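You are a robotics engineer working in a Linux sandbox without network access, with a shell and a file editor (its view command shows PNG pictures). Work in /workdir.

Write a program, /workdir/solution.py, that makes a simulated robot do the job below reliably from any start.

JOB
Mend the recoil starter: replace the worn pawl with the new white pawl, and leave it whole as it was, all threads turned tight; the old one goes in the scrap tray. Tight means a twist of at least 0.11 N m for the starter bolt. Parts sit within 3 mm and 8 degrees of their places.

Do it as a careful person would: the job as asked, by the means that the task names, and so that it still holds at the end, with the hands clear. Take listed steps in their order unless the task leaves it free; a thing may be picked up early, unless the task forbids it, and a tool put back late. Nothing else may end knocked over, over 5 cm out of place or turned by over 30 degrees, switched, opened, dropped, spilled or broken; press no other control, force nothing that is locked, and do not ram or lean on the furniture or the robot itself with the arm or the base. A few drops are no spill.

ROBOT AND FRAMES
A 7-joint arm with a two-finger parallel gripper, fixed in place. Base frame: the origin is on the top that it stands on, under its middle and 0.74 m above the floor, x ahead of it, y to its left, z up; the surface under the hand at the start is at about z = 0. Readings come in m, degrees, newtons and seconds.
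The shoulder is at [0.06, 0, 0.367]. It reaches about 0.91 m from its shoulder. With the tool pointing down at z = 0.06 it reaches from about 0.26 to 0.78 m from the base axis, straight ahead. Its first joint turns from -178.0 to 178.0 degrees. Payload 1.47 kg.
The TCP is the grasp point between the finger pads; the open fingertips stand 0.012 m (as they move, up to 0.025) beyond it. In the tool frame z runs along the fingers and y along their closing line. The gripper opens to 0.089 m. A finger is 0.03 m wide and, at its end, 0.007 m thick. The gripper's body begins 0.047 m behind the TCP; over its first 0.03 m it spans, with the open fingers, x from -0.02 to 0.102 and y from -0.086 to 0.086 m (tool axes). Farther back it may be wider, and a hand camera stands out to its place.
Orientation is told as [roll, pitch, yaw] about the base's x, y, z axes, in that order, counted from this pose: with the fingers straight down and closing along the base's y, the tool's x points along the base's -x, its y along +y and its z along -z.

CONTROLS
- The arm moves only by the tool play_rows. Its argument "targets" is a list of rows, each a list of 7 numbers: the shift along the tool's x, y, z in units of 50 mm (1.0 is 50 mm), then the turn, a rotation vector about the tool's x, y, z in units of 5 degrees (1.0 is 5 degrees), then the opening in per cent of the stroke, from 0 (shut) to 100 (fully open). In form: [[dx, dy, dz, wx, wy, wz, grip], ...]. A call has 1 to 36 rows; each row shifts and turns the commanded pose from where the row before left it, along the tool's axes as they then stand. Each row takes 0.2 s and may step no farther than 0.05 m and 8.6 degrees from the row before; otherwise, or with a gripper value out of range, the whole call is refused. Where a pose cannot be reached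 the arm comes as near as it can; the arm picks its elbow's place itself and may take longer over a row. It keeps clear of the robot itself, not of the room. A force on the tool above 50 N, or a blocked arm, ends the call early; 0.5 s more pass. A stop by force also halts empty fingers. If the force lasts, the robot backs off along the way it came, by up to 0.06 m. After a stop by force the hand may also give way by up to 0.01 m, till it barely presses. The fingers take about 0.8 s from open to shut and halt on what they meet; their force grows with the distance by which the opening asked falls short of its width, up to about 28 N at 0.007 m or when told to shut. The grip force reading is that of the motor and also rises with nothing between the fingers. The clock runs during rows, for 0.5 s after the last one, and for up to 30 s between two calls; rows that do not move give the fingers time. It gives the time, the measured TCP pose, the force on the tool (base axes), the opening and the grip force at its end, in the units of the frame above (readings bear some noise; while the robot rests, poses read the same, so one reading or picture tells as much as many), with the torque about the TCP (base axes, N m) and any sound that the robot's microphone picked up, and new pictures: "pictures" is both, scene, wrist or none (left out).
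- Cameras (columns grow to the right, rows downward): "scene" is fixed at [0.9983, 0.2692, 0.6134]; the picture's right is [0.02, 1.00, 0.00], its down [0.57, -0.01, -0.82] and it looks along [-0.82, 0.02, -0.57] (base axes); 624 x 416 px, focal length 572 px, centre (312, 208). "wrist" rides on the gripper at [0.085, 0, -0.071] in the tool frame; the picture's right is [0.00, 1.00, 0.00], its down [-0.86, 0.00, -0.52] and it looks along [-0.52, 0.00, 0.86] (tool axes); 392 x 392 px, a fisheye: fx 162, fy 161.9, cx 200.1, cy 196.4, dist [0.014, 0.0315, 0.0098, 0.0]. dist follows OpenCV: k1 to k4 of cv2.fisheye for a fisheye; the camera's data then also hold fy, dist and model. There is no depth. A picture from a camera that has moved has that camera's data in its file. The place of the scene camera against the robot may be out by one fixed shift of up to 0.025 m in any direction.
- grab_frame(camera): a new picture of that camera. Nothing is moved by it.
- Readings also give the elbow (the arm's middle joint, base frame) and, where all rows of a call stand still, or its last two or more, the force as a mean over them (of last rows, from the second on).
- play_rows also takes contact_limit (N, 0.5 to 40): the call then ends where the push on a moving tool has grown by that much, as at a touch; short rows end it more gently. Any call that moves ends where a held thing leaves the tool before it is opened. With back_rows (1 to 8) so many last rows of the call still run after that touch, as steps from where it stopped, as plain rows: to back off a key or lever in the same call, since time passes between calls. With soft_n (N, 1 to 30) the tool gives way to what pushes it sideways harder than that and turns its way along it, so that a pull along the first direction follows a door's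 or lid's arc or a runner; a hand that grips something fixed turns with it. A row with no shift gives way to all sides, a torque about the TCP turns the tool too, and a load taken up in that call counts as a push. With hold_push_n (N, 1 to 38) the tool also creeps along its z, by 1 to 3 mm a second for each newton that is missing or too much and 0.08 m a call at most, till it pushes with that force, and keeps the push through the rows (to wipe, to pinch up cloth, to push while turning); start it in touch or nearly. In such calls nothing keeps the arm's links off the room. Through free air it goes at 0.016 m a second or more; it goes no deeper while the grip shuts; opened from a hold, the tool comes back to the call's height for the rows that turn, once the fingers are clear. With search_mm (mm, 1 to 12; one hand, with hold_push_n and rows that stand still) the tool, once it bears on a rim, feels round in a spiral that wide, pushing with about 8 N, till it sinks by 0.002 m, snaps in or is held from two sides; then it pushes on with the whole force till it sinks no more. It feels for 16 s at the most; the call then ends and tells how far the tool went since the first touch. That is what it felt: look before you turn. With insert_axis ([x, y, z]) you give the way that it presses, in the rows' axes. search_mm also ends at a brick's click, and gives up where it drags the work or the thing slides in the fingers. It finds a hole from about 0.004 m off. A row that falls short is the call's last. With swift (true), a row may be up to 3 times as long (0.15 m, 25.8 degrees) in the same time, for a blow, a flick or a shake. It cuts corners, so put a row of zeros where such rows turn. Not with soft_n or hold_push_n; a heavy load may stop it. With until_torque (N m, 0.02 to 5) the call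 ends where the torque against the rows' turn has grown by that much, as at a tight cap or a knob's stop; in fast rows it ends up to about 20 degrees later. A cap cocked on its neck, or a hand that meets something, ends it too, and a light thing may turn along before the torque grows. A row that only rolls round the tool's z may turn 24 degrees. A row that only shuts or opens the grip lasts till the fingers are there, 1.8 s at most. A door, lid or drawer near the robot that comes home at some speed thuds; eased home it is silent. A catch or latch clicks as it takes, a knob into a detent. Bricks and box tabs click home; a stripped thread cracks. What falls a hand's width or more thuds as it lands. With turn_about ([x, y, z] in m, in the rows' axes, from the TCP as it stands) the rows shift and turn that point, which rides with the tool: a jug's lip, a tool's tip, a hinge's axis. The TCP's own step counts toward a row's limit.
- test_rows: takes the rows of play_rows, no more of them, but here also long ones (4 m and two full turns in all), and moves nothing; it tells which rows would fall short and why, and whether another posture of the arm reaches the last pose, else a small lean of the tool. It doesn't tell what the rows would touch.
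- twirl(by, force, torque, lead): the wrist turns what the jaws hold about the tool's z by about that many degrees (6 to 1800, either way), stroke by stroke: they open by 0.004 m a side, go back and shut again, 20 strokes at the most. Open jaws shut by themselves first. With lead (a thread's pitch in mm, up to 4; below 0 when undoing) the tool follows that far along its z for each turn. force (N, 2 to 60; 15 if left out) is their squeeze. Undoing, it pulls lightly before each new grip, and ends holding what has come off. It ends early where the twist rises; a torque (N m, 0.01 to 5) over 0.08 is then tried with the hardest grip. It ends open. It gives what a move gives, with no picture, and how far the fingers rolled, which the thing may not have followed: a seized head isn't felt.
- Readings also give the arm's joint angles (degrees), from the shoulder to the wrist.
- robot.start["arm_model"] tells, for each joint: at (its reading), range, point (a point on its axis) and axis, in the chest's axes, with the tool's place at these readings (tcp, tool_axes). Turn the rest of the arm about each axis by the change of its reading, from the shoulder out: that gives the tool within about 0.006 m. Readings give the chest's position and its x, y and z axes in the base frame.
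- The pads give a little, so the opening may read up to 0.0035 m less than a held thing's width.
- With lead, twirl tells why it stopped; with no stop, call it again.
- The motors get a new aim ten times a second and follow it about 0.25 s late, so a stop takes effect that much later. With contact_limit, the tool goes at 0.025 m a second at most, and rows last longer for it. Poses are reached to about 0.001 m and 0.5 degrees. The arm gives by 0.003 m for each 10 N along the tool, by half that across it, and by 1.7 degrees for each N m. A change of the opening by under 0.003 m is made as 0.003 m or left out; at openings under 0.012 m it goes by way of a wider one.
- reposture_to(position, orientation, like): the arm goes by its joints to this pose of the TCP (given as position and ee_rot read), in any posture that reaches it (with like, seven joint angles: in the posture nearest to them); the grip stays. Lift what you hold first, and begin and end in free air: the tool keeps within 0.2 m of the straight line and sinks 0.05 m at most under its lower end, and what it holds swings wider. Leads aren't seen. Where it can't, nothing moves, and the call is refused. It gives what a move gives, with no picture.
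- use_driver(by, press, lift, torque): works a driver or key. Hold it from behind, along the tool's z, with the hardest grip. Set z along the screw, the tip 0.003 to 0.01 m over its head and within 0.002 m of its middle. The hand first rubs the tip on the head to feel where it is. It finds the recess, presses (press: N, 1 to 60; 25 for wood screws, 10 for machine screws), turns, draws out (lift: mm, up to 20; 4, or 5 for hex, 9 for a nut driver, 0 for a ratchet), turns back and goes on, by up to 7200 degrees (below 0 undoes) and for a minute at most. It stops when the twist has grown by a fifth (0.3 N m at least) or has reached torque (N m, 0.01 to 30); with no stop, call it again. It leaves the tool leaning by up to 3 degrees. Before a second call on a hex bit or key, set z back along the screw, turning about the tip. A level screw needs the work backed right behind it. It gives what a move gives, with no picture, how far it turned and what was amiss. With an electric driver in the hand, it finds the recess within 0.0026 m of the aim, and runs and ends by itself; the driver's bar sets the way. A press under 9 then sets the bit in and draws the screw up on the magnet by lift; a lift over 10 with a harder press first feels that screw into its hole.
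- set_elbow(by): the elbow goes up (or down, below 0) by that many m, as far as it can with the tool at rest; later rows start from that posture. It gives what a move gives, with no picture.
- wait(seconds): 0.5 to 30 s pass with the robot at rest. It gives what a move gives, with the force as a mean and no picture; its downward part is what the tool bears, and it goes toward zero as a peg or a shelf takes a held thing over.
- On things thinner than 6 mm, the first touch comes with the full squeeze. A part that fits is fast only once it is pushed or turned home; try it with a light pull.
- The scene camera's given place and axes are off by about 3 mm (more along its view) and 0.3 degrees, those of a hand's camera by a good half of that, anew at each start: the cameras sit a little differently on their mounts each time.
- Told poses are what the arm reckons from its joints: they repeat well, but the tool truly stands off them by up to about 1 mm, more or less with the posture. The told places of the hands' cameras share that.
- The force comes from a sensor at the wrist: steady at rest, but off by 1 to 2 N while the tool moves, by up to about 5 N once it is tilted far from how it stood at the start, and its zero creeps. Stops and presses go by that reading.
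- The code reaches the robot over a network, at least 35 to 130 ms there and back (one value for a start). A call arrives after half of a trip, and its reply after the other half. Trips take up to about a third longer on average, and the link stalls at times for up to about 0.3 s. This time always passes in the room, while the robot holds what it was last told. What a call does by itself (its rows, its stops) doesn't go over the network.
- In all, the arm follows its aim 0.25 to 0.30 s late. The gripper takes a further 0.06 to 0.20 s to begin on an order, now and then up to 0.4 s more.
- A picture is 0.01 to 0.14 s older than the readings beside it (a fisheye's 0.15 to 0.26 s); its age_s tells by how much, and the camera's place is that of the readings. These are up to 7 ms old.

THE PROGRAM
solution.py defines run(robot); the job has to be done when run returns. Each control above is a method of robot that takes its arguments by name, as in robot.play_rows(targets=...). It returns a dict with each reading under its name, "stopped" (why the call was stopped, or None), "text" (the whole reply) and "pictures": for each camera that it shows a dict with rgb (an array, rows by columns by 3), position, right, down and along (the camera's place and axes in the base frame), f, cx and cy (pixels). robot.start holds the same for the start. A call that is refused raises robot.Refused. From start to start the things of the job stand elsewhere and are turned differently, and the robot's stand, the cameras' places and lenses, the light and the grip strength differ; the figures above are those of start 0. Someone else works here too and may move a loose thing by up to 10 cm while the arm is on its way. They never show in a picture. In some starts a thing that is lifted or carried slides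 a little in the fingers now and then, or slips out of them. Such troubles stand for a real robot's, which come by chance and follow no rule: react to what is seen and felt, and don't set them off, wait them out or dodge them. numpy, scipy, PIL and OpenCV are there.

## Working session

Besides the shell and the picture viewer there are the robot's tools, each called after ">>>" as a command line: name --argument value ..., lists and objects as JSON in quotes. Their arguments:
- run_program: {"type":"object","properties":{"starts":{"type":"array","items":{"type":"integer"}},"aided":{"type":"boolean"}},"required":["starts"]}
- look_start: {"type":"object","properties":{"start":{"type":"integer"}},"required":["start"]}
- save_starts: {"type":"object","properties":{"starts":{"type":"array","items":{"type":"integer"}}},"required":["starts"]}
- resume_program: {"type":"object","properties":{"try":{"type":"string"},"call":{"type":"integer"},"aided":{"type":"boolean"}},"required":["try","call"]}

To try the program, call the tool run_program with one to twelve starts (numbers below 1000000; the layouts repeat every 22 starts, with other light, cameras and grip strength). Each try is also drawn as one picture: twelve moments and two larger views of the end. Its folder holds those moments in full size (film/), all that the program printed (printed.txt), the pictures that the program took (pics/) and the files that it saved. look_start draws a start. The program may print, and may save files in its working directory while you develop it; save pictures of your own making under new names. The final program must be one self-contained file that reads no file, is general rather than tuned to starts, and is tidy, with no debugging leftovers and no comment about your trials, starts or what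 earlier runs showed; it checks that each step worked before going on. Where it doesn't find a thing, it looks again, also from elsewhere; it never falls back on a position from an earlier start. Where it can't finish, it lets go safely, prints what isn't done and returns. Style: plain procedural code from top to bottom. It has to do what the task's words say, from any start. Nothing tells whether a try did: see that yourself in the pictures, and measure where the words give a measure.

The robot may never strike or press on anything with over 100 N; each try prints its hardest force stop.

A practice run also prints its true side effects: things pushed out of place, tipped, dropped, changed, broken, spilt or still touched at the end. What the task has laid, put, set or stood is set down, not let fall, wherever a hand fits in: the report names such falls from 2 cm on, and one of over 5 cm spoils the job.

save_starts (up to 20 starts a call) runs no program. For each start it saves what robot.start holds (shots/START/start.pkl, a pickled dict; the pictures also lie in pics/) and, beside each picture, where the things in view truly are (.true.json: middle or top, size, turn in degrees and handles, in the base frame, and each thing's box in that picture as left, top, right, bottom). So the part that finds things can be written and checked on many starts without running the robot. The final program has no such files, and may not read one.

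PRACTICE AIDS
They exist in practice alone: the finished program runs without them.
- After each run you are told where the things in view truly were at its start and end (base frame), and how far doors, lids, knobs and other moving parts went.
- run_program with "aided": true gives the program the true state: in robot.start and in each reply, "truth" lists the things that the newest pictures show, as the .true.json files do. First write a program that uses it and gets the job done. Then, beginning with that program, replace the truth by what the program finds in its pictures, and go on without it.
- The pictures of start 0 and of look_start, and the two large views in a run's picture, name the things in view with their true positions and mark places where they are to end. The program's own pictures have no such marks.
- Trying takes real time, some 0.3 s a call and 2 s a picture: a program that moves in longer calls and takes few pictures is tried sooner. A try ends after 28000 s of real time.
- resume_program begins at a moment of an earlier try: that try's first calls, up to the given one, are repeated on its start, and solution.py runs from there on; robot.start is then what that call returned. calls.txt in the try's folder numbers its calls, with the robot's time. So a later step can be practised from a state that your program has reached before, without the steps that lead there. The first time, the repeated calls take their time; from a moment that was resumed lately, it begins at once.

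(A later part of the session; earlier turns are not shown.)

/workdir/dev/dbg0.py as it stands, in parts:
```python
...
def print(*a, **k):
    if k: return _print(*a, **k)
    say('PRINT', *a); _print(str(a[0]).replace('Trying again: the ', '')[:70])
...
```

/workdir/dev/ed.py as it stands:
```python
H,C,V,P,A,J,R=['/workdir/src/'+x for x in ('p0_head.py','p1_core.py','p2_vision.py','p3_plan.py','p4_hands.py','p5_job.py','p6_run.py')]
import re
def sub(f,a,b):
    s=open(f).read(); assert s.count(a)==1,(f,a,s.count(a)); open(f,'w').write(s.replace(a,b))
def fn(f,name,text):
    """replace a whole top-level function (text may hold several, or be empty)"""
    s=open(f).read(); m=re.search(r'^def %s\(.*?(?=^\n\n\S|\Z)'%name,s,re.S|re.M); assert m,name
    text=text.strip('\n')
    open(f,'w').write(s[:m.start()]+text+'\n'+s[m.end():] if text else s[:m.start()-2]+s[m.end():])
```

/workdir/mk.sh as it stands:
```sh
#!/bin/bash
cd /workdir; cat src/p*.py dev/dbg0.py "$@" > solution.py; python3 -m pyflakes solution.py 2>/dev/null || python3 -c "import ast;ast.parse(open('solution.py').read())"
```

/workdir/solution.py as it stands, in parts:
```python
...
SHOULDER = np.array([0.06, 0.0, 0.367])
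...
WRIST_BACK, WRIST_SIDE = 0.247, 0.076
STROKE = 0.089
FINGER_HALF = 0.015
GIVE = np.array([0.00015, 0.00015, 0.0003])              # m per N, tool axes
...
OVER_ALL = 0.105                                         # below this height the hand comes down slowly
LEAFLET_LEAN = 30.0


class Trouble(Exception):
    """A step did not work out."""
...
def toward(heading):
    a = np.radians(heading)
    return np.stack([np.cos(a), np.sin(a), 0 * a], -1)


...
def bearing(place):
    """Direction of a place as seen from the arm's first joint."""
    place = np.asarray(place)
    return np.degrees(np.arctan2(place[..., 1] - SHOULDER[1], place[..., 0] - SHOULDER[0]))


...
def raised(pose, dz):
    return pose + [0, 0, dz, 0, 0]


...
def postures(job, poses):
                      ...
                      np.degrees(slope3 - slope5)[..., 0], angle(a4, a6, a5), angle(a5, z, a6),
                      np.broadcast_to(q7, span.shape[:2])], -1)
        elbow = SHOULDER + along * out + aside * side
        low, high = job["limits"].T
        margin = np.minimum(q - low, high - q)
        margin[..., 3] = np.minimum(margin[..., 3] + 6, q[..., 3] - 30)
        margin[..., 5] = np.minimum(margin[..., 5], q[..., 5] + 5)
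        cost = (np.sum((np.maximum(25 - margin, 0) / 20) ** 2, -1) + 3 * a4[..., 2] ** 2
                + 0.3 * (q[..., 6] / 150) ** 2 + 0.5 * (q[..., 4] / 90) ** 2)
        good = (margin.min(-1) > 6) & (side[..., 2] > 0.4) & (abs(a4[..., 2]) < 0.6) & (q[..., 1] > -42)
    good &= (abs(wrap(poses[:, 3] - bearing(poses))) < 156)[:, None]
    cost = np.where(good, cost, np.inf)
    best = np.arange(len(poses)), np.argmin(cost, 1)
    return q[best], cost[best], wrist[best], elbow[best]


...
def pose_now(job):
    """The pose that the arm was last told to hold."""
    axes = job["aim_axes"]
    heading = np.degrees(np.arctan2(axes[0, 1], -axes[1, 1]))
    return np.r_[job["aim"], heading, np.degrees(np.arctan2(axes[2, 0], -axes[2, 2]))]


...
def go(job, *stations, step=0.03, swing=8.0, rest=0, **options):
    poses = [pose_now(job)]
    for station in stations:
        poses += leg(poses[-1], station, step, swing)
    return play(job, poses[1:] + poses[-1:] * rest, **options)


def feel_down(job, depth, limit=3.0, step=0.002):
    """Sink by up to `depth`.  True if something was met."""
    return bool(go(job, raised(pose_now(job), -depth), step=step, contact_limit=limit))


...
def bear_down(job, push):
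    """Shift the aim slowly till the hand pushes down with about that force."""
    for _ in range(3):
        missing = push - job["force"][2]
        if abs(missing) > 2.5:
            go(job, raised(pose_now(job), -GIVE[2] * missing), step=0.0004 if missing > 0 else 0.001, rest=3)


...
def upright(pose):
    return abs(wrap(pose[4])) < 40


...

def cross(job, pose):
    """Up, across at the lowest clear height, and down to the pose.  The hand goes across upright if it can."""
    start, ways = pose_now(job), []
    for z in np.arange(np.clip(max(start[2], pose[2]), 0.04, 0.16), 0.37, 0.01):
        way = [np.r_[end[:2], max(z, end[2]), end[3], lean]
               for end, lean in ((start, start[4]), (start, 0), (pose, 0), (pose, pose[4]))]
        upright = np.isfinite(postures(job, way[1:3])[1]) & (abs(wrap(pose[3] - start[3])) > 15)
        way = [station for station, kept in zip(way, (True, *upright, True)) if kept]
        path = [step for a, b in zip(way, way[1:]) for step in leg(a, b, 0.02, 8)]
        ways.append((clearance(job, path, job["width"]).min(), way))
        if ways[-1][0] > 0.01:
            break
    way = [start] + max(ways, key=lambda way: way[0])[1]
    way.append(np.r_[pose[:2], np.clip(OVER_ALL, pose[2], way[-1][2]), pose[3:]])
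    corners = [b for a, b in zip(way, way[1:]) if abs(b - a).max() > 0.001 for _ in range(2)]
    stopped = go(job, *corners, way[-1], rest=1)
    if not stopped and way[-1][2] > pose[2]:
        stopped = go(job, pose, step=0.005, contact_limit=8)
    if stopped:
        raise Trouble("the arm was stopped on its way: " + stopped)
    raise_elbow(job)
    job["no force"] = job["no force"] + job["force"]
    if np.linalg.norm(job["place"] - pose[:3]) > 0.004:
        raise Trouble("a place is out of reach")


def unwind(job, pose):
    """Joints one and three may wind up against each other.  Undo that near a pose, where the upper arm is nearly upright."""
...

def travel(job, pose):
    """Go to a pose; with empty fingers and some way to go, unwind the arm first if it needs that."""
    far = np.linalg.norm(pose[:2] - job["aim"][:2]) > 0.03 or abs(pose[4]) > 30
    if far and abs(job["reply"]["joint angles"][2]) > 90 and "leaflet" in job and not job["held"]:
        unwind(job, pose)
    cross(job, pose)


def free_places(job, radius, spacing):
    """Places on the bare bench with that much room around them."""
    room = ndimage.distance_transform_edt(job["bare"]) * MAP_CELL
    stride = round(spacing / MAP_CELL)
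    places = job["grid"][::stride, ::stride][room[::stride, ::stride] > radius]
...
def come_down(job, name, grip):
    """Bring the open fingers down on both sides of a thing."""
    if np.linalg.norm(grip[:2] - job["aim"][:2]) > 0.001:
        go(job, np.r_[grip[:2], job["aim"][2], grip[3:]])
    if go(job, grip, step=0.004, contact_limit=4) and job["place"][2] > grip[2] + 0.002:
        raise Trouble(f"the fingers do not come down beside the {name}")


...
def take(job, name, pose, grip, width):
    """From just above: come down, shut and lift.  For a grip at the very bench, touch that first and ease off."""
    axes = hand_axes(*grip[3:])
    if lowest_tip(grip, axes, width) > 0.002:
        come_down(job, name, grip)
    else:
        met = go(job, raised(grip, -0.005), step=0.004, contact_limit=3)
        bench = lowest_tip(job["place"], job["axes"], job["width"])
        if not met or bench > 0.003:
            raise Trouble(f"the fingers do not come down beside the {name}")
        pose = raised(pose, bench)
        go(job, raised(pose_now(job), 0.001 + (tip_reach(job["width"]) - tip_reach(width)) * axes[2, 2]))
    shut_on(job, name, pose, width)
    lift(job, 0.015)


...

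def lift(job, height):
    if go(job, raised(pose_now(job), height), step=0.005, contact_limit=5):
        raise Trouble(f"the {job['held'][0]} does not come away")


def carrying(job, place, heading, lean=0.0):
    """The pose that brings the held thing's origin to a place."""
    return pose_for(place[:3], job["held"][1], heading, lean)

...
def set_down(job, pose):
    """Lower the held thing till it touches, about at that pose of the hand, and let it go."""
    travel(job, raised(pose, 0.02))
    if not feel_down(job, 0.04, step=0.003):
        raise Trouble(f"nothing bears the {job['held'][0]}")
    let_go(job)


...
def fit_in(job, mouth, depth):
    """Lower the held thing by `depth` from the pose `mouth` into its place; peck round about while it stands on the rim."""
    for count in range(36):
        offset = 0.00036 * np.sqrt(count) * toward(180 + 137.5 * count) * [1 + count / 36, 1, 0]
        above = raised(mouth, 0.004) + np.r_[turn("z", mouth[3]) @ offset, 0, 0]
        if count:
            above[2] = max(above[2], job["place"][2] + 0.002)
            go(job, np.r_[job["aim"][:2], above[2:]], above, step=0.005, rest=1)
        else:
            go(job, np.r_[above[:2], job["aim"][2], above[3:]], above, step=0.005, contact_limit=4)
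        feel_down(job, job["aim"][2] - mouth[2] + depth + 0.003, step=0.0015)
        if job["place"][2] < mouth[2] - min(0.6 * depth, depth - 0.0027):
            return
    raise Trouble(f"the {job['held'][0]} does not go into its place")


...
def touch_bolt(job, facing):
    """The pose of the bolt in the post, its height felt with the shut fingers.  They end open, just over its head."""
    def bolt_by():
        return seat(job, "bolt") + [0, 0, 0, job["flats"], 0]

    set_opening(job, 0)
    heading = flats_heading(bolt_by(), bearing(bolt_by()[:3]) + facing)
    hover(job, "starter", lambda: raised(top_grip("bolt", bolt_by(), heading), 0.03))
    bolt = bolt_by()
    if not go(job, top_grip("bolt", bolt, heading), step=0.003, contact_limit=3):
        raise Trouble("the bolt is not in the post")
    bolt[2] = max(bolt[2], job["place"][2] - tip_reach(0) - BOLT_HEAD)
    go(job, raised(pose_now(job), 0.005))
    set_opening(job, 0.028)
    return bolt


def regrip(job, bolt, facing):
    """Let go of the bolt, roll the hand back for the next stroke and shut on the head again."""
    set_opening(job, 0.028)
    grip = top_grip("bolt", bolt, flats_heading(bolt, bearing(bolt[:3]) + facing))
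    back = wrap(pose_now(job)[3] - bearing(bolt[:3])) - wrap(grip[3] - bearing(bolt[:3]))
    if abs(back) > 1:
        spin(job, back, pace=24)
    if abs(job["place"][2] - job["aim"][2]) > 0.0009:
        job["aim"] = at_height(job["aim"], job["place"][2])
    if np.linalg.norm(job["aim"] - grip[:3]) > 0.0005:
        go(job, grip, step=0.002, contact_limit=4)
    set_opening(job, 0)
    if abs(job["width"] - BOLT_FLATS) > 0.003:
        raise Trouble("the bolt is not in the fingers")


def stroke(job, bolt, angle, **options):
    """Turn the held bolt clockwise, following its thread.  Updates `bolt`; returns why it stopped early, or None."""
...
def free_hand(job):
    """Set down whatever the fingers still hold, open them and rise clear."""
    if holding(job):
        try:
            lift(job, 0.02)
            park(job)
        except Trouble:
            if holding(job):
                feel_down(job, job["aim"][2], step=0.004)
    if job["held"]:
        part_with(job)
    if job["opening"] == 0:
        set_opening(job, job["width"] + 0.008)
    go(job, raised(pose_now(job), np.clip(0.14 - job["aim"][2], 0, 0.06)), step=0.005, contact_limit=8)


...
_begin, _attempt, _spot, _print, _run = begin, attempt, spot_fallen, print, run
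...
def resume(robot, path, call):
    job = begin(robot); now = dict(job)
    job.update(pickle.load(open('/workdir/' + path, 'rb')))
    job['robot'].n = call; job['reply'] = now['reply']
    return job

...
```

```bash
cd /workdir && cat > dev/qs2.py <<'EOF'
import re, sys, glob
for f in sorted(glob.glob('runs/%s_*/log.txt' % sys.argv[1])):
    out = []; q = None; step = ''
    for l in open(f):
        m = re.search(r' q \[([-\d, ]+)\]', l)
        if m: q = eval(m.group(1))
        if l.startswith('STEP'): step = ' '.join(l.split()[1:-2])
        m = re.match(r'#(\d+) (fit_in|come_down|take|nip_up|bear_down) ', l)
        if m and q and abs(q[2]) > 50:
            s = '%s/%s(%d,%d)' % (step[:8] + step[-3:], m.group(2)[:4], q[1], q[2])
            if not out or out[-1].split('/')[0] != s.split('/')[0]: out.append(s)
    print(f.split('/')[1][4:], *out)
EOF
python3 dev/qs2.py 034; python3 dev/qs2.py 029; ./lq 034_start41 "does not come away" 5 3;  ./lq 034_start43 "does not come away" 5 3
```

```text
start34
start35
start36 lay_pawlady/take(78,52)
start37 stand_boolt/bear(6,-72)
start38 put_backher/fit_(-12,-53)
start39 lay_pawlady/take(75,53) fit_pawlawl/take(72,51)
start40
start41 lay_pawlady/take(71,53)
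start42 scrap_paawl/take(10,57) fit_pawlawl/take(82,57)
start43 stand_boolt/fit_(39,-51) fit_pawlawl/fit_(18,-53)
start22 lay_readawl/take(59,-54) stand_boolt/fit_(-60,123) take_offher/come(6,134) take_offate/come(2,127) scrap_paawl/take(-7,130) fit_pawlawl/take(-61,155) put_backate/take(-27,157) put_backher/take(-29,156) insert_bolt/take(-43,153) tighten_olt/nip_(-24,107)
start23 stand_boolt/fit_(6,60) fit_pawlawl/take(-75,132) put_backate/take(-55,139) put_backher/take(-53,149) insert_bolt/take(-2,141) tighten_olt/nip_(-61,110)
start24 lay_readawl/take(-46,-143)
start25 lay_readawl/take(83,51) stand_boolt/fit_(0,52) insert_bolt/take(-1,61)
start26
start27
start28
start29
start30
start31 take_offher/come(-21,-54) take_offate/come(-18,-59) fit_pawlawl/fit_(22,-56) put_backate/fit_(21,-116) put_backher/take(36,-52) insert_bolt/take(-50,-152)
start32 scrap_paawl/take(12,-127) fit_pawlawl/take(-74,-135) put_backate/take(-39,-155) put_backher/fit_(-16,-52)
start33 lay_readawl/take(-71,143) stand_boolt/bear(-11,121) take_offher/come(4,113) take_offate/come(0,108) scrap_paawl/take(-8,148) fit_pawlawl/take(-67,154) put_backate/take(-33,148) put_backher/fit_(2,57) insert_bolt/fit_(-10,67)
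#131 come_down plate [0.2456 -0.1089 0.0737 -50.5692 0. ]
 #132 play[4] 278.8 [0.2457 -0.109 0.0742] [-50.6 0. ] F [0.3 -0.1 0.0] w 0.0378 q [-10 -1 -24 178 -8 2 25] 
#132 shut_on plate [0.2456 -0.1089 0.0438 309.4308 0. ] 0.0240
 #133 set_opening 280.1 [0.2457 -0.1091 0.0741] [-50.6 0. ] F [0.4 -0.1 -0.1] w 0.0242 q [-10 -1 -23 178 -8 2 25] 
 #134 play[5] 281.0 [0.2456 -0.1089 0.0741] [-50.6 0. ] F [0.2 0.0 0.0] w 0.0242 q [-10 -1 -23 178 -8 2 25] stopped in row 1
PRINT Trying again: the plate does not come away
#134 free_hand
 #135 play[5] 281.8 [0.2456 -0.1089 0.0741] [-50.6 0. ] F [0.2 -0.3 0.1] w 0.0242 q [-10 -1 -23 178 -8 2 25] stopped in row 1
 #136 play[3.0] 282.6 [0.2455 -0.1089 0.0741] [-50.6 0. ] F [0.3 0.3 -0.3] w 0.0242 q [-10 -1 -23 178 -8 2 25] stopped in row 1
#134 come_down plate [0.222 -0.1458 0.074 -46.2622 0. ]
 #135 play[4] 274.1 [0.2204 -0.146 0.074] [-46.3 0. ] F [-0.1 0.2 0.2] w 0.038 q [-8 0 -36 178 -3 3 6] 
#135 shut_on plate [0.222 -0.1458 0.044 313.7378 0. ] 0.0240
 #136 set_opening 275.4 [0.2204 -0.1458 0.0738] [-46.3 0. ] F [-0.2 0.4 0.2] w 0.0239 q [-8 0 -36 178 -4 2 6] 
 #137 play[5] 276.2 [0.2204 -0.1458 0.0737] [-46.3 0. ] F [-0.4 0.1 0.2] w 0.0239 q [-8 0 -36 178 -4 2 7] stopped in row 1
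PRINT Trying again: the plate does not come away
#137 free_hand
 #138 play[5] 277.9 [0.2213 -0.1461 0.0941] [-46.3 0. ] F [-0.5 0.4 -0.6] w 0.0239 q [-16 -10 -36 178 -29 12 22] 
#138 park
```

```bash
cd /workdir && grep -h "#13[2-9] \|#14[0-9] " runs/034_start41/log.txt | cut -c1-260;  grep -h "stopped in" runs/034*/log.txt | sed 's/.*stopped in row [0-9]*//' | cut -c1-40 | sort | uniq -c;  grep "blocked" runs/034*/log.txt runs/033*/log.txt runs/029*/log.txt| cut -c1-200
```

```text
    #132 play[4] 278.8 [0.2457, -0.109, 0.0742] [-50.6   0. ] err [ 0.1 -0.   0.4] F [0.3, -0.1, 0.0] M 0.0 w 0.0378 q [-10, -1, -24, 178, -8, 2, 25] 
#132 shut_on plate [  0.2456  -0.1089   0.0438 309.4308   0.    ] 0.0240
    #133 set_opening 280.1 [0.2457, -0.1091, 0.0741] [-50.6   0. ] err [ 0.1 -0.1  0.3] F [0.4, -0.1, -0.1] M -0.01 w 0.0242 q [-10, -1, -23, 178, -8, 2, 25] 
    #134 play[5] 281.0 [0.2456, -0.1089, 0.0741] [-50.6   0. ] err [-0.  0.  0.] F [0.2, 0.0, 0.0] M -0.01 w 0.0242 q [-10, -1, -23, 178, -8, 2, 25] stopped in row 1: the force on the tool changed by as much as was aske
#134 free_hand
    #135 play[5] 281.8 [0.2456, -0.1089, 0.0741] [-50.6   0. ] err [-0.  0.  0.] F [0.2, -0.3, 0.1] M -0.01 w 0.0242 q [-10, -1, -23, 178, -8, 2, 25] stopped in row 1: the force on the tool changed by as much as was aske
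    #136 play[3.0] 282.6 [0.2455, -0.1089, 0.0741] [-50.6   0. ] err [-0.1  0.  -0. ] F [0.3, 0.3, -0.3] M 0.0 w 0.0242 q [-10, -1, -23, 178, -8, 2, 25] stopped in row 1: the force on the tool changed by as much as was aske
    #137 set_opening 283.8 [0.2457, -0.1089, 0.0741] [-50.6   0. ] err [ 0.1  0.  -0. ] F [0.3, 0.0, 0.0] M 0.0 w 0.0324 q [-10, -1, -23, 178, -8, 2, 25] 
    #138 play[8] 286.9 [0.246, -0.1093, 0.1339] [-50.6   0. ] err [ 0.3 -0.3 -0.2] F [0.4, -0.2, -0.2] M 0.0 w 0.0324 q [-16, -27, -23, 179, -22, 28, 34] 
#138 gather plate
    #139 set_opening 288.4 [0.2461, -0.1094, 0.1338] [-50.6   0. ] err [ 0.4 -0.4 -0.3] F [0.4, 0.0, -0.1] M 0.0 w 0.0889 q [-16, -27, -23, 179, -22, 28, 34] 
#139 locate plate
    #140 play 292.1 [0.3287, -0.0099, 0.129] [-125.   -0.] err [0.1 0.3 0. ] F [0.2, -0.1, 0.1] M 0.0 w 0.0889 q [-8, -12, 7, 169, 4, 22, 120] 
    #142 play 295.8 [0.2601, -0.0644, 0.1098] [-153.1   15. ] err [0.2 0.2 0.3] F [0.4, -0.2, -0.2] M -0.01 w 0.0889 q [-30, -10, 20, 171, -11, 31, 152] 
    #144 play 299.1 [0.3376, -0.1436, 0.1287] [-173.4   -0. ] err [-0.  -0.2 -0.2] F [0.3, 0.1, 0.0] M -0.01 w 0.0889 q [-33, -4, 6, 161, 1, 22, 145] 
#145 spot_fallen plate . [  0.2454  -0.1088   0.0438 -50.4692  -0.    ]
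#145 hover starter <lambda>
    #146 play 301.0 [0.3376, -0.1435, 0.1287] [-173.4   -0. ] err [-0.  -0.1 -0.2] F [0.3, 0.0, 0.0] M 0.0 w 0.0889 q [-33, -4, 6, 161, 1, 22, 145] 
    #148 set_opening 302.7 [0.3376, -0.1435, 0.1286] [-173.4   -0. ] err [-0.  -0.1 -0.3] F [0.3, 0.0, -0.1] M -0.01 w 0.0382 q [-33, -4, 6, 161, 1, 22, 145] 
#148 hover starter <lambda>
    #149 play 307.6 [0.2449, -0.1084, 0.1088] [-50.5   0. ] err [-0.5  0.5 -0.1] F [0.4, 0.0, -0.1] M -0.01 w 0.0382 q [-20, -16, -17, 180, -17, 17, 31] 
    163 : the force on the tool changed by as mu
      1 : the force on the tool passed its limit
     11 : the torque grew by the amount asked; t
runs/033_start13/log.txt:    #142 play[4] 302.5 [0.2669, 0.0725, 0.088] [-25.7  -0.2] err [ 0.8 -0.2 -0.2] F [0.7, 0.1, -0.4] M 0.02 w 0.0141 q [-6, -6, 35, 178, 28, 9, 27] stopped in row 4: the arm w
runs/029_start25/log.txt:    #422 play 831.0 [0.058, 0.1769, 0.3097] [-108.3    8.4] err [-0.  -0.1 -0.3] F [-0.3, -0.4, -0.2] M 0.0 w 0.0887 q [92, -56, -4, 160, 0, 84, -161] stopped in row 11: the a
runs/029_start25/log.txt:PRINT Trying again: the arm was stopped on its way: stopped in row 11: the arm was blocked (upper arm on something outside); the commanded pose is now the measured one
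```

```bash
cd /workdir && cat > /tmp/ed1.py <<'EOF'
exec(open('/workdir/dev/ed.py').read())
sub(C, """                + 0.3 * (q[..., 6] / 150) ** 2 + 0.5 * (q[..., 4] / 90) ** 2)""",
"""                + 0.3 * (q[..., 6] / 150) ** 2 + 0.5 * (q[..., 4] / 90) ** 2
                + (np.maximum(FOLDED - span.min(1), 0) / 0.008) ** 2)""")
sub(H, "STROKE = 0.089\n", "FOLDED = 0.152                                           # a wrist nearer than this to the shoulder cramps the arm\nSTROKE = 0.089\n")
sub(H, "LEAFLET_LEAN = 30.0\n", "FEEL, WARY = 0.0015, 0.003                               # m a row toward a touch that is expected, or only possible\nLEAFLET_LEAN = 30.0\n")
sub(P, """        way = [np.r_[end[:2], max(z, end[2]), end[3], lean]
               for end, lean in ((start, start[4]), (start, 0), (pose, 0), (pose, pose[4]))]
""", """        way = [np.r_[end[:2], max(z, end[2]), end[3:]] for end in (start, righted(start), righted(pose), pose)]
""")
sub(P, '''def cross(job, pose):''', '''def eased(pose):
    """The pose, drawn back from the near or the far end of the arm's reach."""
    out = np.linalg.norm(pose[:2] - SHOULDER[:2])
    return pose + np.r_[(np.clip(out, 0.24, 0.68) - out) * toward(bearing(pose)), 0, 0]


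def righted(pose):
    """Where a leaning hand can come upright."""
    return eased(pose) * [1, 1, 1, 1, 0] if abs(pose[4]) > 3 else pose


def cross(job, pose):''')
sub(P, "go(job, pose, step=0.005, contact_limit=8)", "go(job, pose, step=WARY, contact_limit=8)")
fn(P, 'travel', '''def travel(job, pose):
    """Go to a pose.  With empty fingers, unwind the arm first if it needs that, and again if it winds up on the way."""
    def wound_up():
        return abs(job["reply"]["joint angles"][2]) > 80 and "leaflet" in job and not job["held"]

    if wound_up():
        unwind(job, pose)
    cross(job, pose)
    if wound_up():
        unwind(job, pose)
        cross(job, pose)
''')
fn(C, 'feel_down', '''def feel_down(job, depth):
    """Sink by up to `depth`.  True if something was met."""
    return bool(go(job, raised(pose_now(job), -depth), step=FEEL, contact_limit=3))
''')
sub(A, "go(job, grip, step=0.004, contact_limit=4)", "go(job, grip, step=WARY, contact_limit=4)")
sub(A, "met = go(job, raised(grip, -0.005), step=0.004, contact_limit=3)", "met = go(job, raised(grip, -0.005), step=FEEL, contact_limit=3)")
fn(A, 'lift', '''def lift(job, height):
    """Raise the held thing.  A mere jolt is no reason to give up; a lasting pull is."""
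    top = raised(pose_now(job), height)
    if go(job, top, step=0.005, contact_limit=5) and job["force"][2] > -3:
        go(job, top, step=FEEL)
    if job["force"][2] <= -3:
        raise Trouble(f"the {job['held'][0]} does not come away")
''')
sub(A, "feel_down(job, 0.04, step=0.003)", "feel_down(job, 0.04)")
sub(A, "above, step=0.005, contact_limit=4)", "above, step=WARY, contact_limit=4)")
sub(A, "depth + 0.003, step=0.0015)", "depth + 0.003)")
sub(J, 'heading), step=0.003, contact_limit=3)', 'heading), step=FEEL, contact_limit=3)')
sub(J, "go(job, grip, step=0.002, contact_limit=4)", "go(job, grip, step=FEEL, contact_limit=4)")
sub(R, """feel_down(job, job["aim"][2], step=0.004)""", """feel_down(job, job["aim"][2])""")
sub(R, """    go(job, raised(pose_now(job), np.clip(0.14 - job["aim"][2], 0, 0.06)), step=0.005, contact_limit=8)
""", """    clear = raised(pose_now(job), np.clip(0.14 - job["aim"][2], 0, 0.06))
    try:
        go(job, clear, step=0.005, contact_limit=8)
    except Trouble:
        go(job, eased(clear), step=WARY, contact_limit=4)
""")
EOF
python3 /tmp/ed1.py && grep -n "feel_down\|step=" src/*.py | cut -c1-170; ./mk.sh dev/e0.py && cd /tmp && python3 -c "exec(open('/workdir/solution.py').read())" && echo ok
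```

```text
src/p1_core.py:194:def go(job, *stations, step=0.03, swing=8.0, rest=0, **options):
src/p1_core.py:201:def feel_down(job, depth):
src/p1_core.py:203:    return bool(go(job, raised(pose_now(job), -depth), step=FEEL, contact_limit=3))
src/p1_core.py:232:            go(job, raised(pose_now(job), -GIVE[2] * missing), step=0.0004 if missing > 0 else 0.001, rest=3)
src/p3_plan.py:110:        stopped = go(job, pose, step=WARY, contact_limit=8)
src/p4_hands.py:27:    if go(job, grip, step=WARY, contact_limit=4) and job["place"][2] > grip[2] + 0.002:
src/p4_hands.py:56:        met = go(job, raised(grip, -0.005), step=FEEL, contact_limit=3)
src/p4_hands.py:76:    if go(job, top, step=0.005, contact_limit=5) and job["force"][2] > -3:
src/p4_hands.py:77:        go(job, top, step=FEEL)
src/p4_hands.py:111:    go(job, raised(pose_now(job), rise), step=0.01)
src/p4_hands.py:117:    if not feel_down(job, 0.04):
src/p4_hands.py:146:            go(job, np.r_[job["aim"][:2], above[2:]], above, step=0.005, rest=1)
src/p4_hands.py:148:            go(job, np.r_[above[:2], job["aim"][2], above[3:]], above, step=WARY, contact_limit=4)
src/p4_hands.py:149:        feel_down(job, job["aim"][2] - mouth[2] + depth + 0.003)
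src/p5_job.py:19:    if not go(job, top_grip("bolt", bolt, heading), step=FEEL, contact_limit=3):
src/p5_job.py:37:        go(job, grip, step=FEEL, contact_limit=4)
src/p5_job.py:66:            if not go(job, raised(grip, 0.005), step=0.0007, contact_limit=2.5) and job["force"][2] > -2:
src/p5_job.py:71:            go(job, grip, step=0.0007)
src/p5_job.py:253:        go(job, raised(pose_now(job), 0.04), step=0.01)
src/p6_run.py:36:                feel_down(job, job["aim"][2])
src/p6_run.py:43:        go(job, clear, step=0.005, contact_limit=8)
src/p6_run.py:45:        go(job, eased(clear), step=WARY, contact_limit=4)
ok
```

>>> run_program --starts '[35,37,41,43,38,28,32,31]' --aided true

```text
start 35: the program ran to its end; ended at 689 s after 318 calls; force stops 0; side effects: none; picture: runs/037_start35/film.png
truly, at the start (base frame, m): recoil starter middle [0.329, -0.409, 0.031], turned 43.0 degrees; white pawl middle [0.2, 0.092, 0.011], turned 18.0 degrees; guide plate middle [0.323, -0.414, 0.051], turned 43.0 degrees; brake washer middle [0.323, -0.414, 0.059], turned 43.0 degrees; starter bolt middle [0.323, -0.414, 0.057], turned 43.0 degrees; worn pawl middle [0.336, -0.386, 0.032], turned 43.0 degrees; scrap top [0.231, -0.138, 0.004], turned 163.0 degrees; starter leaflet middle [0.022, -0.407, 0.133], turned 92.0 degrees; scrap tray middle [0.231, -0.138, 0.015], turned 163.0 degrees; length of timber middle [0.168, -0.747, 0.019], turned -169.0 degrees
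truly, at the end (base frame, m): recoil starter middle [0.327, -0.409, 0.031], turned 41.0 degrees; white pawl middle [0.307, -0.442, 0.032], turned -137.0 degrees; white pawl middle [0.334, -0.386, 0.032], turned 44.0 degrees; guide plate middle [0.321, -0.414, 0.051], turned 42.0 degrees; brake washer middle [0.321, -0.414, 0.059], turned 42.0 degrees; starter bolt middle [0.321, -0.414, 0.057], turned 144.0 degrees; worn pawl middle [0.226, -0.135, 0.01], turned 144.0 degrees; scrap top [0.231, -0.138, 0.004], turned 163.0 degrees; starter leaflet middle [0.022, -0.407, 0.133], turned 92.0 degrees; scrap tray middle [0.231, -0.138, 0.015], turned 163.0 degrees; length of timber middle [0.168, -0.747, 0.019], turned -169.0 degrees
plate slipped from the fingers
The starter is mended.

start 37: the program ran to its end; ended at 705 s after 322 calls; force stops 0; side effects: none; picture: runs/037_start37/film.png
truly, at the start (base frame, m): recoil starter middle [0.334, 0.089, 0.031], turned 3.0 degrees; white pawl middle [0.498, -0.085, 0.006], turned 100.0 degrees; guide plate middle [0.326, 0.088, 0.051], turned 3.0 degrees; brake washer middle [0.326, 0.088, 0.059], turned 3.0 degrees; starter bolt middle [0.326, 0.088, 0.057], turned 3.0 degrees; scrap top [0.665, 0.133, 0.004], turned -5.0 degrees; starter leaflet middle [0.314, 0.403, 0.133], turned 1.0 degrees; scrap tray middle [0.665, 0.133, 0.015], turned -5.0 degrees; pawl block middle [0.532, -0.056, 0.008], turned -13.0 degrees
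truly, at the end (base frame, m): recoil starter middle [0.333, 0.088, 0.031], turned 3.0 degrees; white pawl middle [0.353, 0.101, 0.032], turned 2.0 degrees; guide plate middle [0.325, 0.088, 0.051], turned 2.0 degrees; brake washer middle [0.325, 0.088, 0.059], turned 3.0 degrees; starter bolt middle [0.325, 0.088, 0.057], turned 103.0 degrees; worn pawl middle [0.667, 0.133, 0.011], turned -75.0 degrees; scrap top [0.665, 0.133, 0.004], turned -5.0 degrees; pawl block middle [0.532, -0.056, 0.008], turned -13.0 degrees; starter leaflet middle [0.314, 0.403, 0.133], turned 1.0 degrees; scrap tray middle [0.665, 0.133, 0.015], turned -5.0 degrees
pawl is not in the fingers
The starter is mended.

start 41: the program ran to its end; ended at 667 s after 293 calls; force stops 0; side effects: none; picture: runs/037_start41/film.png
truly, at the start (base frame, m): recoil starter middle [0.251, -0.116, 0.031], turned -51.0 degrees; white pawl middle [0.106, -0.294, 0.011], turned -124.0 degrees; guide plate middle [0.246, -0.109, 0.051], turned -51.0 degrees; brake washer middle [0.246, -0.109, 0.059], turned -51.0 degrees; starter bolt middle [0.246, -0.109, 0.057], turned -51.0 degrees; worn pawl middle [0.273, -0.124, 0.032], turned -51.0 degrees; scrap top [0.419, -0.28, 0.004], turned -56.0 degrees; pawl block middle [0.286, -0.333, 0.008], turned -56.0 degrees; scrap tray middle [0.419, -0.28, 0.015], turned -56.0 degrees
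truly, at the end (base frame, m): recoil starter middle [0.251, -0.117, 0.031], turned -51.0 degrees; white pawl middle [0.274, -0.125, 0.032], turned -51.0 degrees; guide plate middle [0.246, -0.11, 0.051], turned -51.0 degrees; brake washer middle [0.247, -0.11, 0.059], turned -51.0 degrees; starter bolt middle [0.246, -0.11, 0.057], turned 56.0 degrees; worn pawl middle [0.42, -0.282, 0.011], turned -125.0 degrees; scrap top [0.419, -0.28, 0.004], turned -56.0 degrees; starter leaflet middle [0.421, 0.041, 0.133], turned -56.0 degrees; pawl block middle [0.287, -0.333, 0.008], turned -56.0 degrees; scrap tray middle [0.419, -0.28, 0.015], turned -56.0 degrees
The starter is mended.

start 43: the program ran to its end; ended at 701 s after 323 calls; force stops 0; side effects: none; picture: runs/037_start43/film.png
truly, at the start (base frame, m): recoil starter middle [0.228, -0.152, 0.031], turned -48.0 degrees; white pawl middle [0.259, -0.308, 0.011], turned 146.0 degrees; guide plate middle [0.223, -0.146, 0.051], turned -48.0 degrees; brake washer middle [0.223, -0.146, 0.059], turned -48.0 degrees; starter bolt middle [0.223, -0.146, 0.057], turned -48.0 degrees; scrap top [0.456, -0.31, 0.004], turned -48.0 degrees; starter leaflet middle [0.424, 0.034, 0.133], turned -60.0 degrees; scrap tray middle [0.456, -0.31, 0.015], turned -48.0 degrees; pawl block middle [0.332, -0.382, 0.008], turned -48.0 degrees
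truly, at the end (base frame, m): recoil starter middle [0.228, -0.151, 0.031], turned -50.0 degrees; white pawl middle [0.251, -0.159, 0.032], turned -50.0 degrees; guide plate middle [0.223, -0.145, 0.051], turned -49.0 degrees; brake washer middle [0.223, -0.144, 0.059], turned -50.0 degrees; starter bolt middle [0.223, -0.145, 0.057], turned 41.0 degrees; worn pawl middle [0.463, -0.301, 0.01], turned -45.0 degrees; scrap top [0.456, -0.31, 0.004], turned -48.0 degrees; starter leaflet middle [0.424, 0.034, 0.133], turned -60.0 degrees; pawl block middle [0.332, -0.382, 0.008], turned -48.0 degrees; scrap tray middle [0.456, -0.31, 0.015], turned -48.0 degrees
The starter is mended.

start 38: the program ran to its end; ended at 683 s after 317 calls; force stops 0; side effects: none; picture: runs/037_start38/film.png
truly, at the start (base frame, m): recoil starter middle [0.253, -0.161, 0.031], turned -80.0 degrees; white pawl middle [0.41, -0.34, 0.011], turned 152.0 degrees; guide plate middle [0.252, -0.153, 0.051], turned -80.0 degrees; brake washer middle [0.252, -0.153, 0.059], turned -80.0 degrees; starter bolt middle [0.252, -0.153, 0.057], turned -80.0 degrees; scrap top [0.592, -0.328, 0.004], turned -45.0 degrees; pawl block middle [0.472, -0.407, 0.008], turned -45.0 degrees; scrap tray middle [0.592, -0.328, 0.015], turned -45.0 degrees
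truly, at the end (base frame, m): recoil starter middle [0.252, -0.16, 0.031], turned -83.0 degrees; white pawl middle [0.266, -0.179, 0.032], turned -82.0 degrees; guide plate middle [0.251, -0.151, 0.051], turned -83.0 degrees; brake washer middle [0.251, -0.151, 0.059], turned -84.0 degrees; starter bolt middle [0.251, -0.152, 0.057], turned 38.0 degrees; worn pawl middle [0.593, -0.328, 0.011], turned -121.0 degrees; scrap top [0.592, -0.328, 0.004], turned -45.0 degrees; starter leaflet middle [0.545, 0.039, 0.133], turned -53.0 degrees; pawl block middle [0.473, -0.406, 0.008], turned -45.0 degrees; scrap tray middle [0.592, -0.328, 0.015], turned -45.0 degrees
The starter is mended.

start 28: the program ran to its end; ended at 674 s after 322 calls; force stops 0; side effects: none; picture: runs/037_start28/film.png
truly, at the start (base frame, m): recoil starter middle [0.295, 0.364, 0.031], turned -8.0 degrees; white pawl middle [0.256, 0.358, 0.032], turned 172.0 degrees; white pawl middle [0.602, 0.495, 0.011], turned 87.0 degrees; guide plate middle [0.287, 0.366, 0.051], turned -8.0 degrees; brake washer middle [0.287, 0.366, 0.059], turned -8.0 degrees; starter bolt middle [0.287, 0.366, 0.057], turned -8.0 degrees; scrap top [0.445, 0.586, 0.004], turned 37.0 degrees; starter leaflet middle [0.007, 0.49, 0.133], turned 32.0 degrees; length of timber middle [-0.237, 0.279, 0.019], turned 124.0 degrees
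truly, at the end (base frame, m): recoil starter middle [0.296, 0.364, 0.031], turned -9.0 degrees; white pawl middle [0.318, 0.372, 0.032], turned -9.0 degrees; guide plate middle [0.288, 0.365, 0.051], turned -9.0 degrees; brake washer middle [0.288, 0.365, 0.059], turned -10.0 degrees; starter bolt middle [0.288, 0.365, 0.057], turned 81.0 degrees; worn pawl middle [0.444, 0.586, 0.011], turned 57.0 degrees; scrap top [0.445, 0.586, 0.004], turned 37.0 degrees; pawl block middle [0.504, 0.455, 0.008], turned 36.0 degrees; scrap tray middle [0.445, 0.586, 0.015], turned 37.0 degrees; starter leaflet middle [0.007, 0.49, 0.133], turned 32.0 degrees
The starter is mended.

start 32: the program ran to its end; ended at 717 s after 315 calls; force stops 0; side effects: none; picture: runs/037_start32/film.png
truly, at the start (base frame, m): recoil starter middle [0.13, -0.223, 0.031], turned -48.0 degrees; white pawl middle [0.514, -0.603, 0.011], turned 73.0 degrees; guide plate middle [0.125, -0.217, 0.051], turned -48.0 degrees; brake washer middle [0.125, -0.217, 0.059], turned -48.0 degrees; starter bolt middle [0.125, -0.217, 0.057], turned -48.0 degrees; worn pawl middle [0.153, -0.23, 0.032], turned -48.0 degrees; scrap top [0.372, -0.277, 0.004], turned 115.0 degrees; scrap tray middle [0.372, -0.277, 0.015], turned 115.0 degrees; starter leaflet middle [0.591, -0.084, 0.133], turned -60.0 degrees; pawl block middle [0.365, -0.521, 0.008], turned -59.0 degrees
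truly, at the end (base frame, m): recoil starter middle [0.128, -0.224, 0.031], turned -49.0 degrees; white pawl middle [0.151, -0.232, 0.032], turned -49.0 degrees; guide plate middle [0.123, -0.218, 0.051], turned -49.0 degrees; brake washer middle [0.123, -0.218, 0.059], turned -50.0 degrees; starter bolt middle [0.123, -0.218, 0.057], turned 68.0 degrees; worn pawl middle [0.371, -0.274, 0.011], turned 36.0 degrees; scrap top [0.372, -0.277, 0.004], turned 115.0 degrees; scrap tray middle [0.372, -0.277, 0.015], turned 115.0 degrees; pawl block middle [0.365, -0.521, 0.008], turned -59.0 degrees
The starter is mended.

start 31: the program ran to its end; ended at 637 s after 301 calls; force stops 0; side effects: none; picture: runs/037_start31/film.png
truly, at the start (base frame, m): recoil starter middle [0.028, -0.239, 0.031], turned -97.0 degrees; white pawl middle [0.021, -0.201, 0.032], turned 83.0 degrees; white pawl middle [0.099, -0.68, 0.011], turned 111.0 degrees; guide plate middle [0.029, -0.231, 0.051], turned -97.0 degrees; brake washer middle [0.029, -0.231, 0.059], turned -97.0 degrees; starter bolt middle [0.029, -0.231, 0.057], turned -97.0 degrees; worn pawl middle [0.037, -0.262, 0.032], turned -97.0 degrees; scrap top [0.1, -0.51, 0.004], turned 1.0 degrees; pawl block middle [0.016, -0.615, 0.008], turned -91.0 degrees; scrap tray middle [0.1, -0.51, 0.015], turned 1.0 degrees; starter leaflet middle [0.333, -0.37, 0.133], turned -97.0 degrees
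truly, at the end (base frame, m): recoil starter middle [0.025, -0.237, 0.031], turned -98.0 degrees; white pawl middle [0.019, -0.198, 0.032], turned 83.0 degrees; white pawl middle [0.034, -0.26, 0.032], turned -99.0 degrees; guide plate middle [0.027, -0.229, 0.051], turned -98.0 degrees; brake washer middle [0.027, -0.229, 0.059], turned -100.0 degrees; starter bolt middle [0.027, -0.229, 0.057], turned 40.0 degrees; worn pawl middle [0.098, -0.508, 0.011], turned 6.0 degrees; scrap tray middle [0.1, -0.51, 0.015], turned 1.0 degrees; starter leaflet middle [0.333, -0.37, 0.133], turned -97.0 degrees; pawl block middle [0.016, -0.615, 0.008], turned -91.0 degrees; length of timber middle [0.332, 0.078, 0.019], turned -4.0 degrees
The starter is mended.
```

```bash
cd /workdir; ls runs/037_start37/*.pkl; grep STEP runs/037_start37/log.txt; grep -A14 "nip_up" runs/037_start37/log.txt | grep spin | cut -c1-130; ./lq 037_start37 "not in the fingers" 8 1; cat > dev/e18.py <<'EOF'

def run(robot):
    job = resume(robot, 'runs/037_start37/job_%d.pkl' % max(int(f[4:-4]) for f in __import__('os').listdir('/workdir/runs/037_start37') if f.startswith('job_')), 322)
    bolt = touch_bolt(job, 0)
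    regrip(job, bolt, 0)
    zero = job['robot'].wait(seconds=1)['moment'][2]
    bear_down(job, 20)
    out = []
    for k in range(22):
        stroke(job, bolt, -2, pace=2)
        out.append(round(job['reply']['moment'][2] - zero, 3))
    _print(out)
EOF
./mk.sh dev/e18.py && cd /tmp && python3 -c "exec(open('/workdir/solution.py').read())" && echo ok
```

```text
runs/037_start37/fall_171.pkl
runs/037_start37/fall_177.pkl
runs/037_start37/job_0.pkl
runs/037_start37/job_111.pkl
runs/037_start37/job_122.pkl
runs/037_start37/job_133.pkl
runs/037_start37/job_137.pkl
runs/037_start37/job_152.pkl
runs/037_start37/job_212.pkl
runs/037_start37/job_229.pkl
runs/037_start37/job_247.pkl
runs/037_start37/job_25.pkl
runs/037_start37/job_260.pkl
runs/037_start37/job_321.pkl
runs/037_start37/job_50.pkl
STEP survey call 0
STEP lay_pawl_ready call 25
STEP stand_bolt call 50
STEP take_off washer call 111
STEP take_off plate call 122
STEP tell_worn call 133
STEP scrap_pawl call 137
STEP fit_pawl call 152
STEP put_back plate call 212
STEP put_back washer call 229
STEP insert_bolt call 247
STEP tighten_bolt call 260
STEP free_hand call 321
    #309 spin[2] 682.6 [0.3253, 0.0873, 0.0915] [-102.   -0.] err [0.  0.1 4. ] F [-3.6, -1.6, 13.8] M 0.13 w 0.014 q [26, 1, -7, 
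    #310 spin[2] 683.7 [0.3253, 0.0873, 0.0914] [-106.   -0.] err [0.  0.1 3.9] F [-3.5, -1.6, 14.0] M 0.18 w 0.0143 q [26, 2, -8,
    #311 spin[2] 684.7 [0.3252, 0.0874, 0.0911] [-110.   -0.] err [-0.1  0.2  3.6] F [-3.6, -0.9, 13.7] M 0.18 w 0.0143 q [26, 2, 
    #312 spin[2] 685.8 [0.3253, 0.0875, 0.0907] [-107.   -0.] err [0.  0.3 3.2] F [-3.7, -0.6, 13.1] M -0.04 w 0.014 q [26, 2, -8,
 #156 set_opening 333.2 [0.6578 -0.0919 0.0992] [74.1 -0. ] F [-0.1 0.1 0.5] w 0.0484 q [-19 44 12 94 -12 44 -75] 
 #157 play 336.3 [0.677 -0.0277 0.0991] [74.1 65. ] F [-0.6 0.3 0.5] w 0.0484 q [-55 73 48 86 22 51 -119] 
 #158 play[8] 339.7 [0.6769 -0.028 0.0589] [74.1 65. ] F [-0.5 0.3 0.6] w 0.0484 q [-54 78 47 82 20 51 -121] 
#159 take pawl [0.6821 -0.0099 0.006 74.0872 90. ] [0.677 -0.0275 0.0239 74.0872 65. ] 0.0360
 #160 play[3] 347.3 [0.677 -0.0285 0.0237] [74.1 65. ] F [-0.6 0.1 1.5] w 0.0484 q [-35 73 20 75 52 62 -137] stopped in row 27
 #161 play 348.1 [0.6765 -0.0283 0.0249] [74.1 65. ] F [-0.2 0.4 0.7] w 0.0484 q [-35 72 20 75 52 62 -137] 
#161 shut_on pawl [0.6821 -0.0099 0.0063 74.0872 90. ] 0.0360
 #162 set_opening 349.6 [0.6765 -0.0284 0.025] [74.1 65. ] F [-0.4 0.3 0.6] w 0.0 q [-35 72 20 75 52 62 -137] 
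PRINT Trying again: the pawl is not in the fingers
#162 free_hand
ok
```

View /workdir/runs/037_start37/film.png

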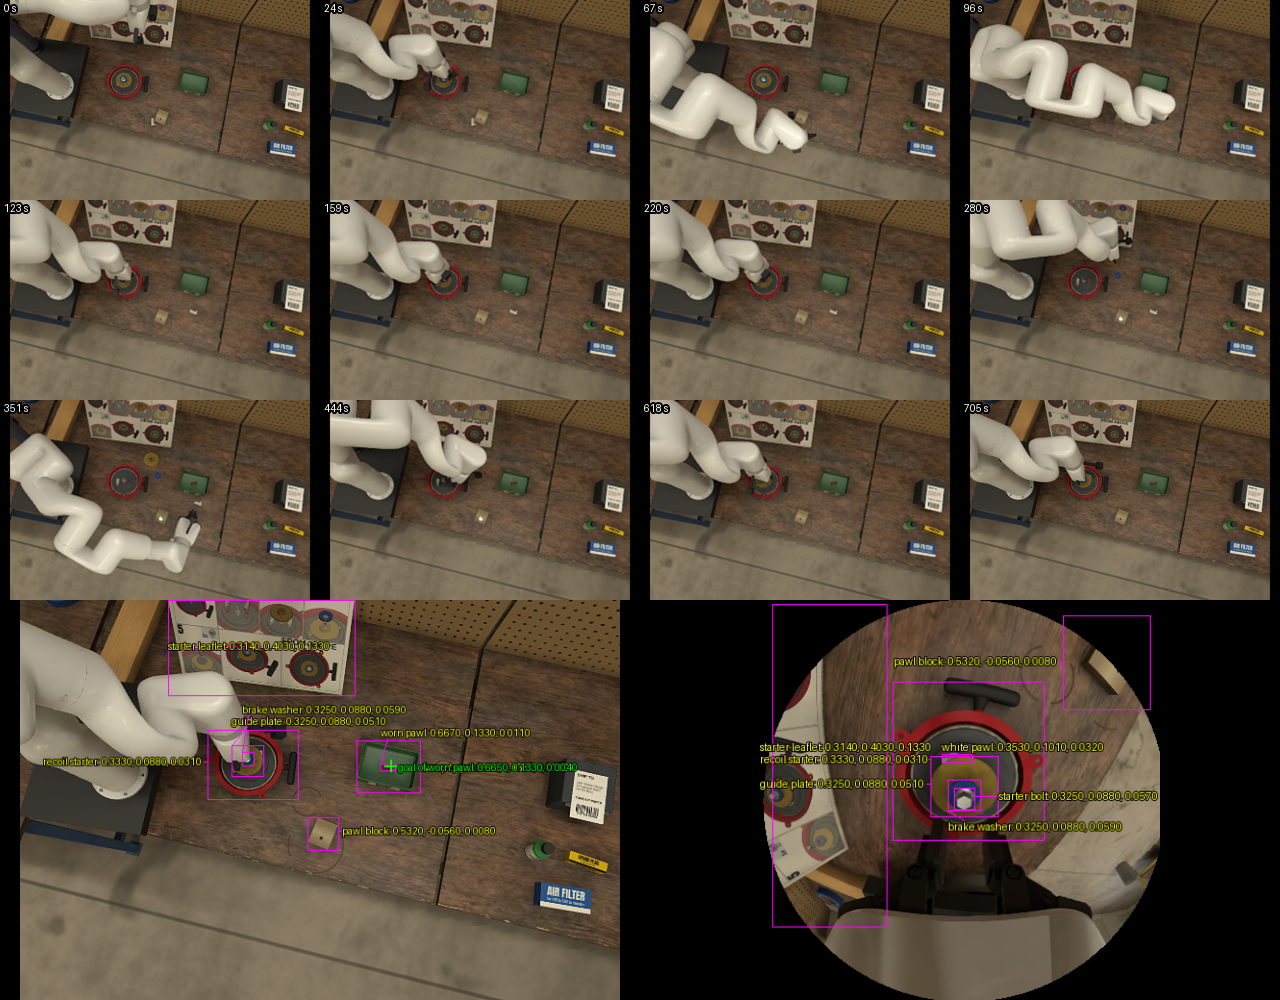

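>>> resume_program --try "037_start37" --call 322 --aided true

```text
start 37: the program crashed; ended at 708 s after 2 calls; force stops 0; side effects: none; picture: runs/038_start37/film.png
truly, at the start (base frame, m): recoil starter middle [0.334, 0.089, 0.031], turned 3.0 degrees; white pawl middle [0.498, -0.085, 0.006], turned 100.0 degrees; guide plate middle [0.326, 0.088, 0.051], turned 3.0 degrees; brake washer middle [0.326, 0.088, 0.059], turned 3.0 degrees; starter bolt middle [0.326, 0.088, 0.057], turned 3.0 degrees; scrap top [0.665, 0.133, 0.004], turned -5.0 degrees; starter leaflet middle [0.314, 0.403, 0.133], turned 1.0 degrees; scrap tray middle [0.665, 0.133, 0.015], turned -5.0 degrees; pawl block middle [0.532, -0.056, 0.008], turned -13.0 degrees
truly, at the end (base frame, m): recoil starter middle [0.333, 0.088, 0.031], turned 3.0 degrees; white pawl middle [0.353, 0.101, 0.032], turned 2.0 degrees; guide plate middle [0.325, 0.088, 0.051], turned 2.0 degrees; brake washer middle [0.325, 0.088, 0.059], turned 3.0 degrees; starter bolt middle [0.325, 0.088, 0.057], turned 103.0 degrees; worn pawl middle [0.667, 0.133, 0.011], turned -75.0 degrees; scrap top [0.665, 0.133, 0.004], turned -5.0 degrees; pawl block middle [0.532, -0.056, 0.008], turned -13.0 degrees; starter leaflet middle [0.314, 0.403, 0.133], turned 1.0 degrees; scrap tray middle [0.665, 0.133, 0.015], turned -5.0 degrees
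Traceback (most recent call last):
  File "solution.py", line 1837, in run
    bolt = touch_bolt(job, 0)
  File "solution.py", line 1802, in g
    try: r = fn(*a, **k)
             ~~^^^^^^^^^
  File "solution.py", line 1415, in touch_bolt
    hover(job, "starter", lambda: raised(top_grip("bolt", bolt_by(), heading), 0.03))
    ~~~~~^^^^^^^^^^^^^^^^^^^^^^^^^^^^^^^^^^^^^^^^^^^^^^^^^^^^^^^^^^^^^^^^^^^^^^^^^^^^
  File "solution.py", line 1802, in g
    try: r = fn(*a, **k)
             ~~^^^^^^^^^
  File "solution.py", line 975, in hover
    travel(job, pose_by())
    ~~~~~~^^^^^^^^^^^^^^^^
  File "solution.py", line 861, in travel
    cross(job, pose)
    ~~~~~^^^^^^^^^^^
  File "solution.py", line 825, in cross
    stopped = go(job, *corners, way[-1], rest=1)
  File "solution.py", line 266, in go
    return play(job, poses[1:] + poses[-1:] * rest, **options)
  File "solution.py", line 1802, in g
    try: r = fn(*a, **k)
             ~~^^^^^^^^^
  File "solution.py", line 214, in play
    raise Trouble("a place is out of reach")
<run_path>.Trouble: a place is out of reach
```

>>> resume_program --try "037_start37" --call 321 --aided true

```text
start 37: the program ran to its end; ended at 744 s after 34 calls; force stops 0; side effects: st bolt is still touched; picture: runs/039_start37/film.png
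truly, at the start (base frame, m): recoil starter middle [0.334, 0.089, 0.031], turned 3.0 degrees; white pawl middle [0.498, -0.085, 0.006], turned 100.0 degrees; guide plate middle [0.326, 0.088, 0.051], turned 3.0 degrees; brake washer middle [0.326, 0.088, 0.059], turned 3.0 degrees; starter bolt middle [0.326, 0.088, 0.057], turned 3.0 degrees; scrap top [0.665, 0.133, 0.004], turned -5.0 degrees; starter leaflet middle [0.314, 0.403, 0.133], turned 1.0 degrees; scrap tray middle [0.665, 0.133, 0.015], turned -5.0 degrees; pawl block middle [0.532, -0.056, 0.008], turned -13.0 degrees
truly, at the end (base frame, m): recoil starter middle [0.334, 0.087, 0.031], turned 3.0 degrees; white pawl middle [0.354, 0.1, 0.032], turned 2.0 degrees; guide plate middle [0.325, 0.087, 0.051], turned 3.0 degrees; brake washer middle [0.326, 0.088, 0.06], turned 4.0 degrees; starter bolt middle [0.326, 0.087, 0.057], turned 146.0 degrees; worn pawl middle [0.667, 0.133, 0.011], turned -75.0 degrees; scrap top [0.665, 0.133, 0.004], turned -5.0 degrees; pawl block middle [0.532, -0.056, 0.008], turned -13.0 degrees; starter leaflet middle [0.314, 0.403, 0.133], turned 1.0 degrees; scrap tray middle [0.665, 0.133, 0.015], turned -5.0 degrees
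[-0.14, -0.09, -0.13, -0.11, -0.1, -0.07, -0.01, -0.03, -0.01, -0.02, 0.01, -0.01, -0.01, -0.01, 0.0, -0.01, 0.0, -0.01, 0.0, -0.01, -0.01, 0.0]
```

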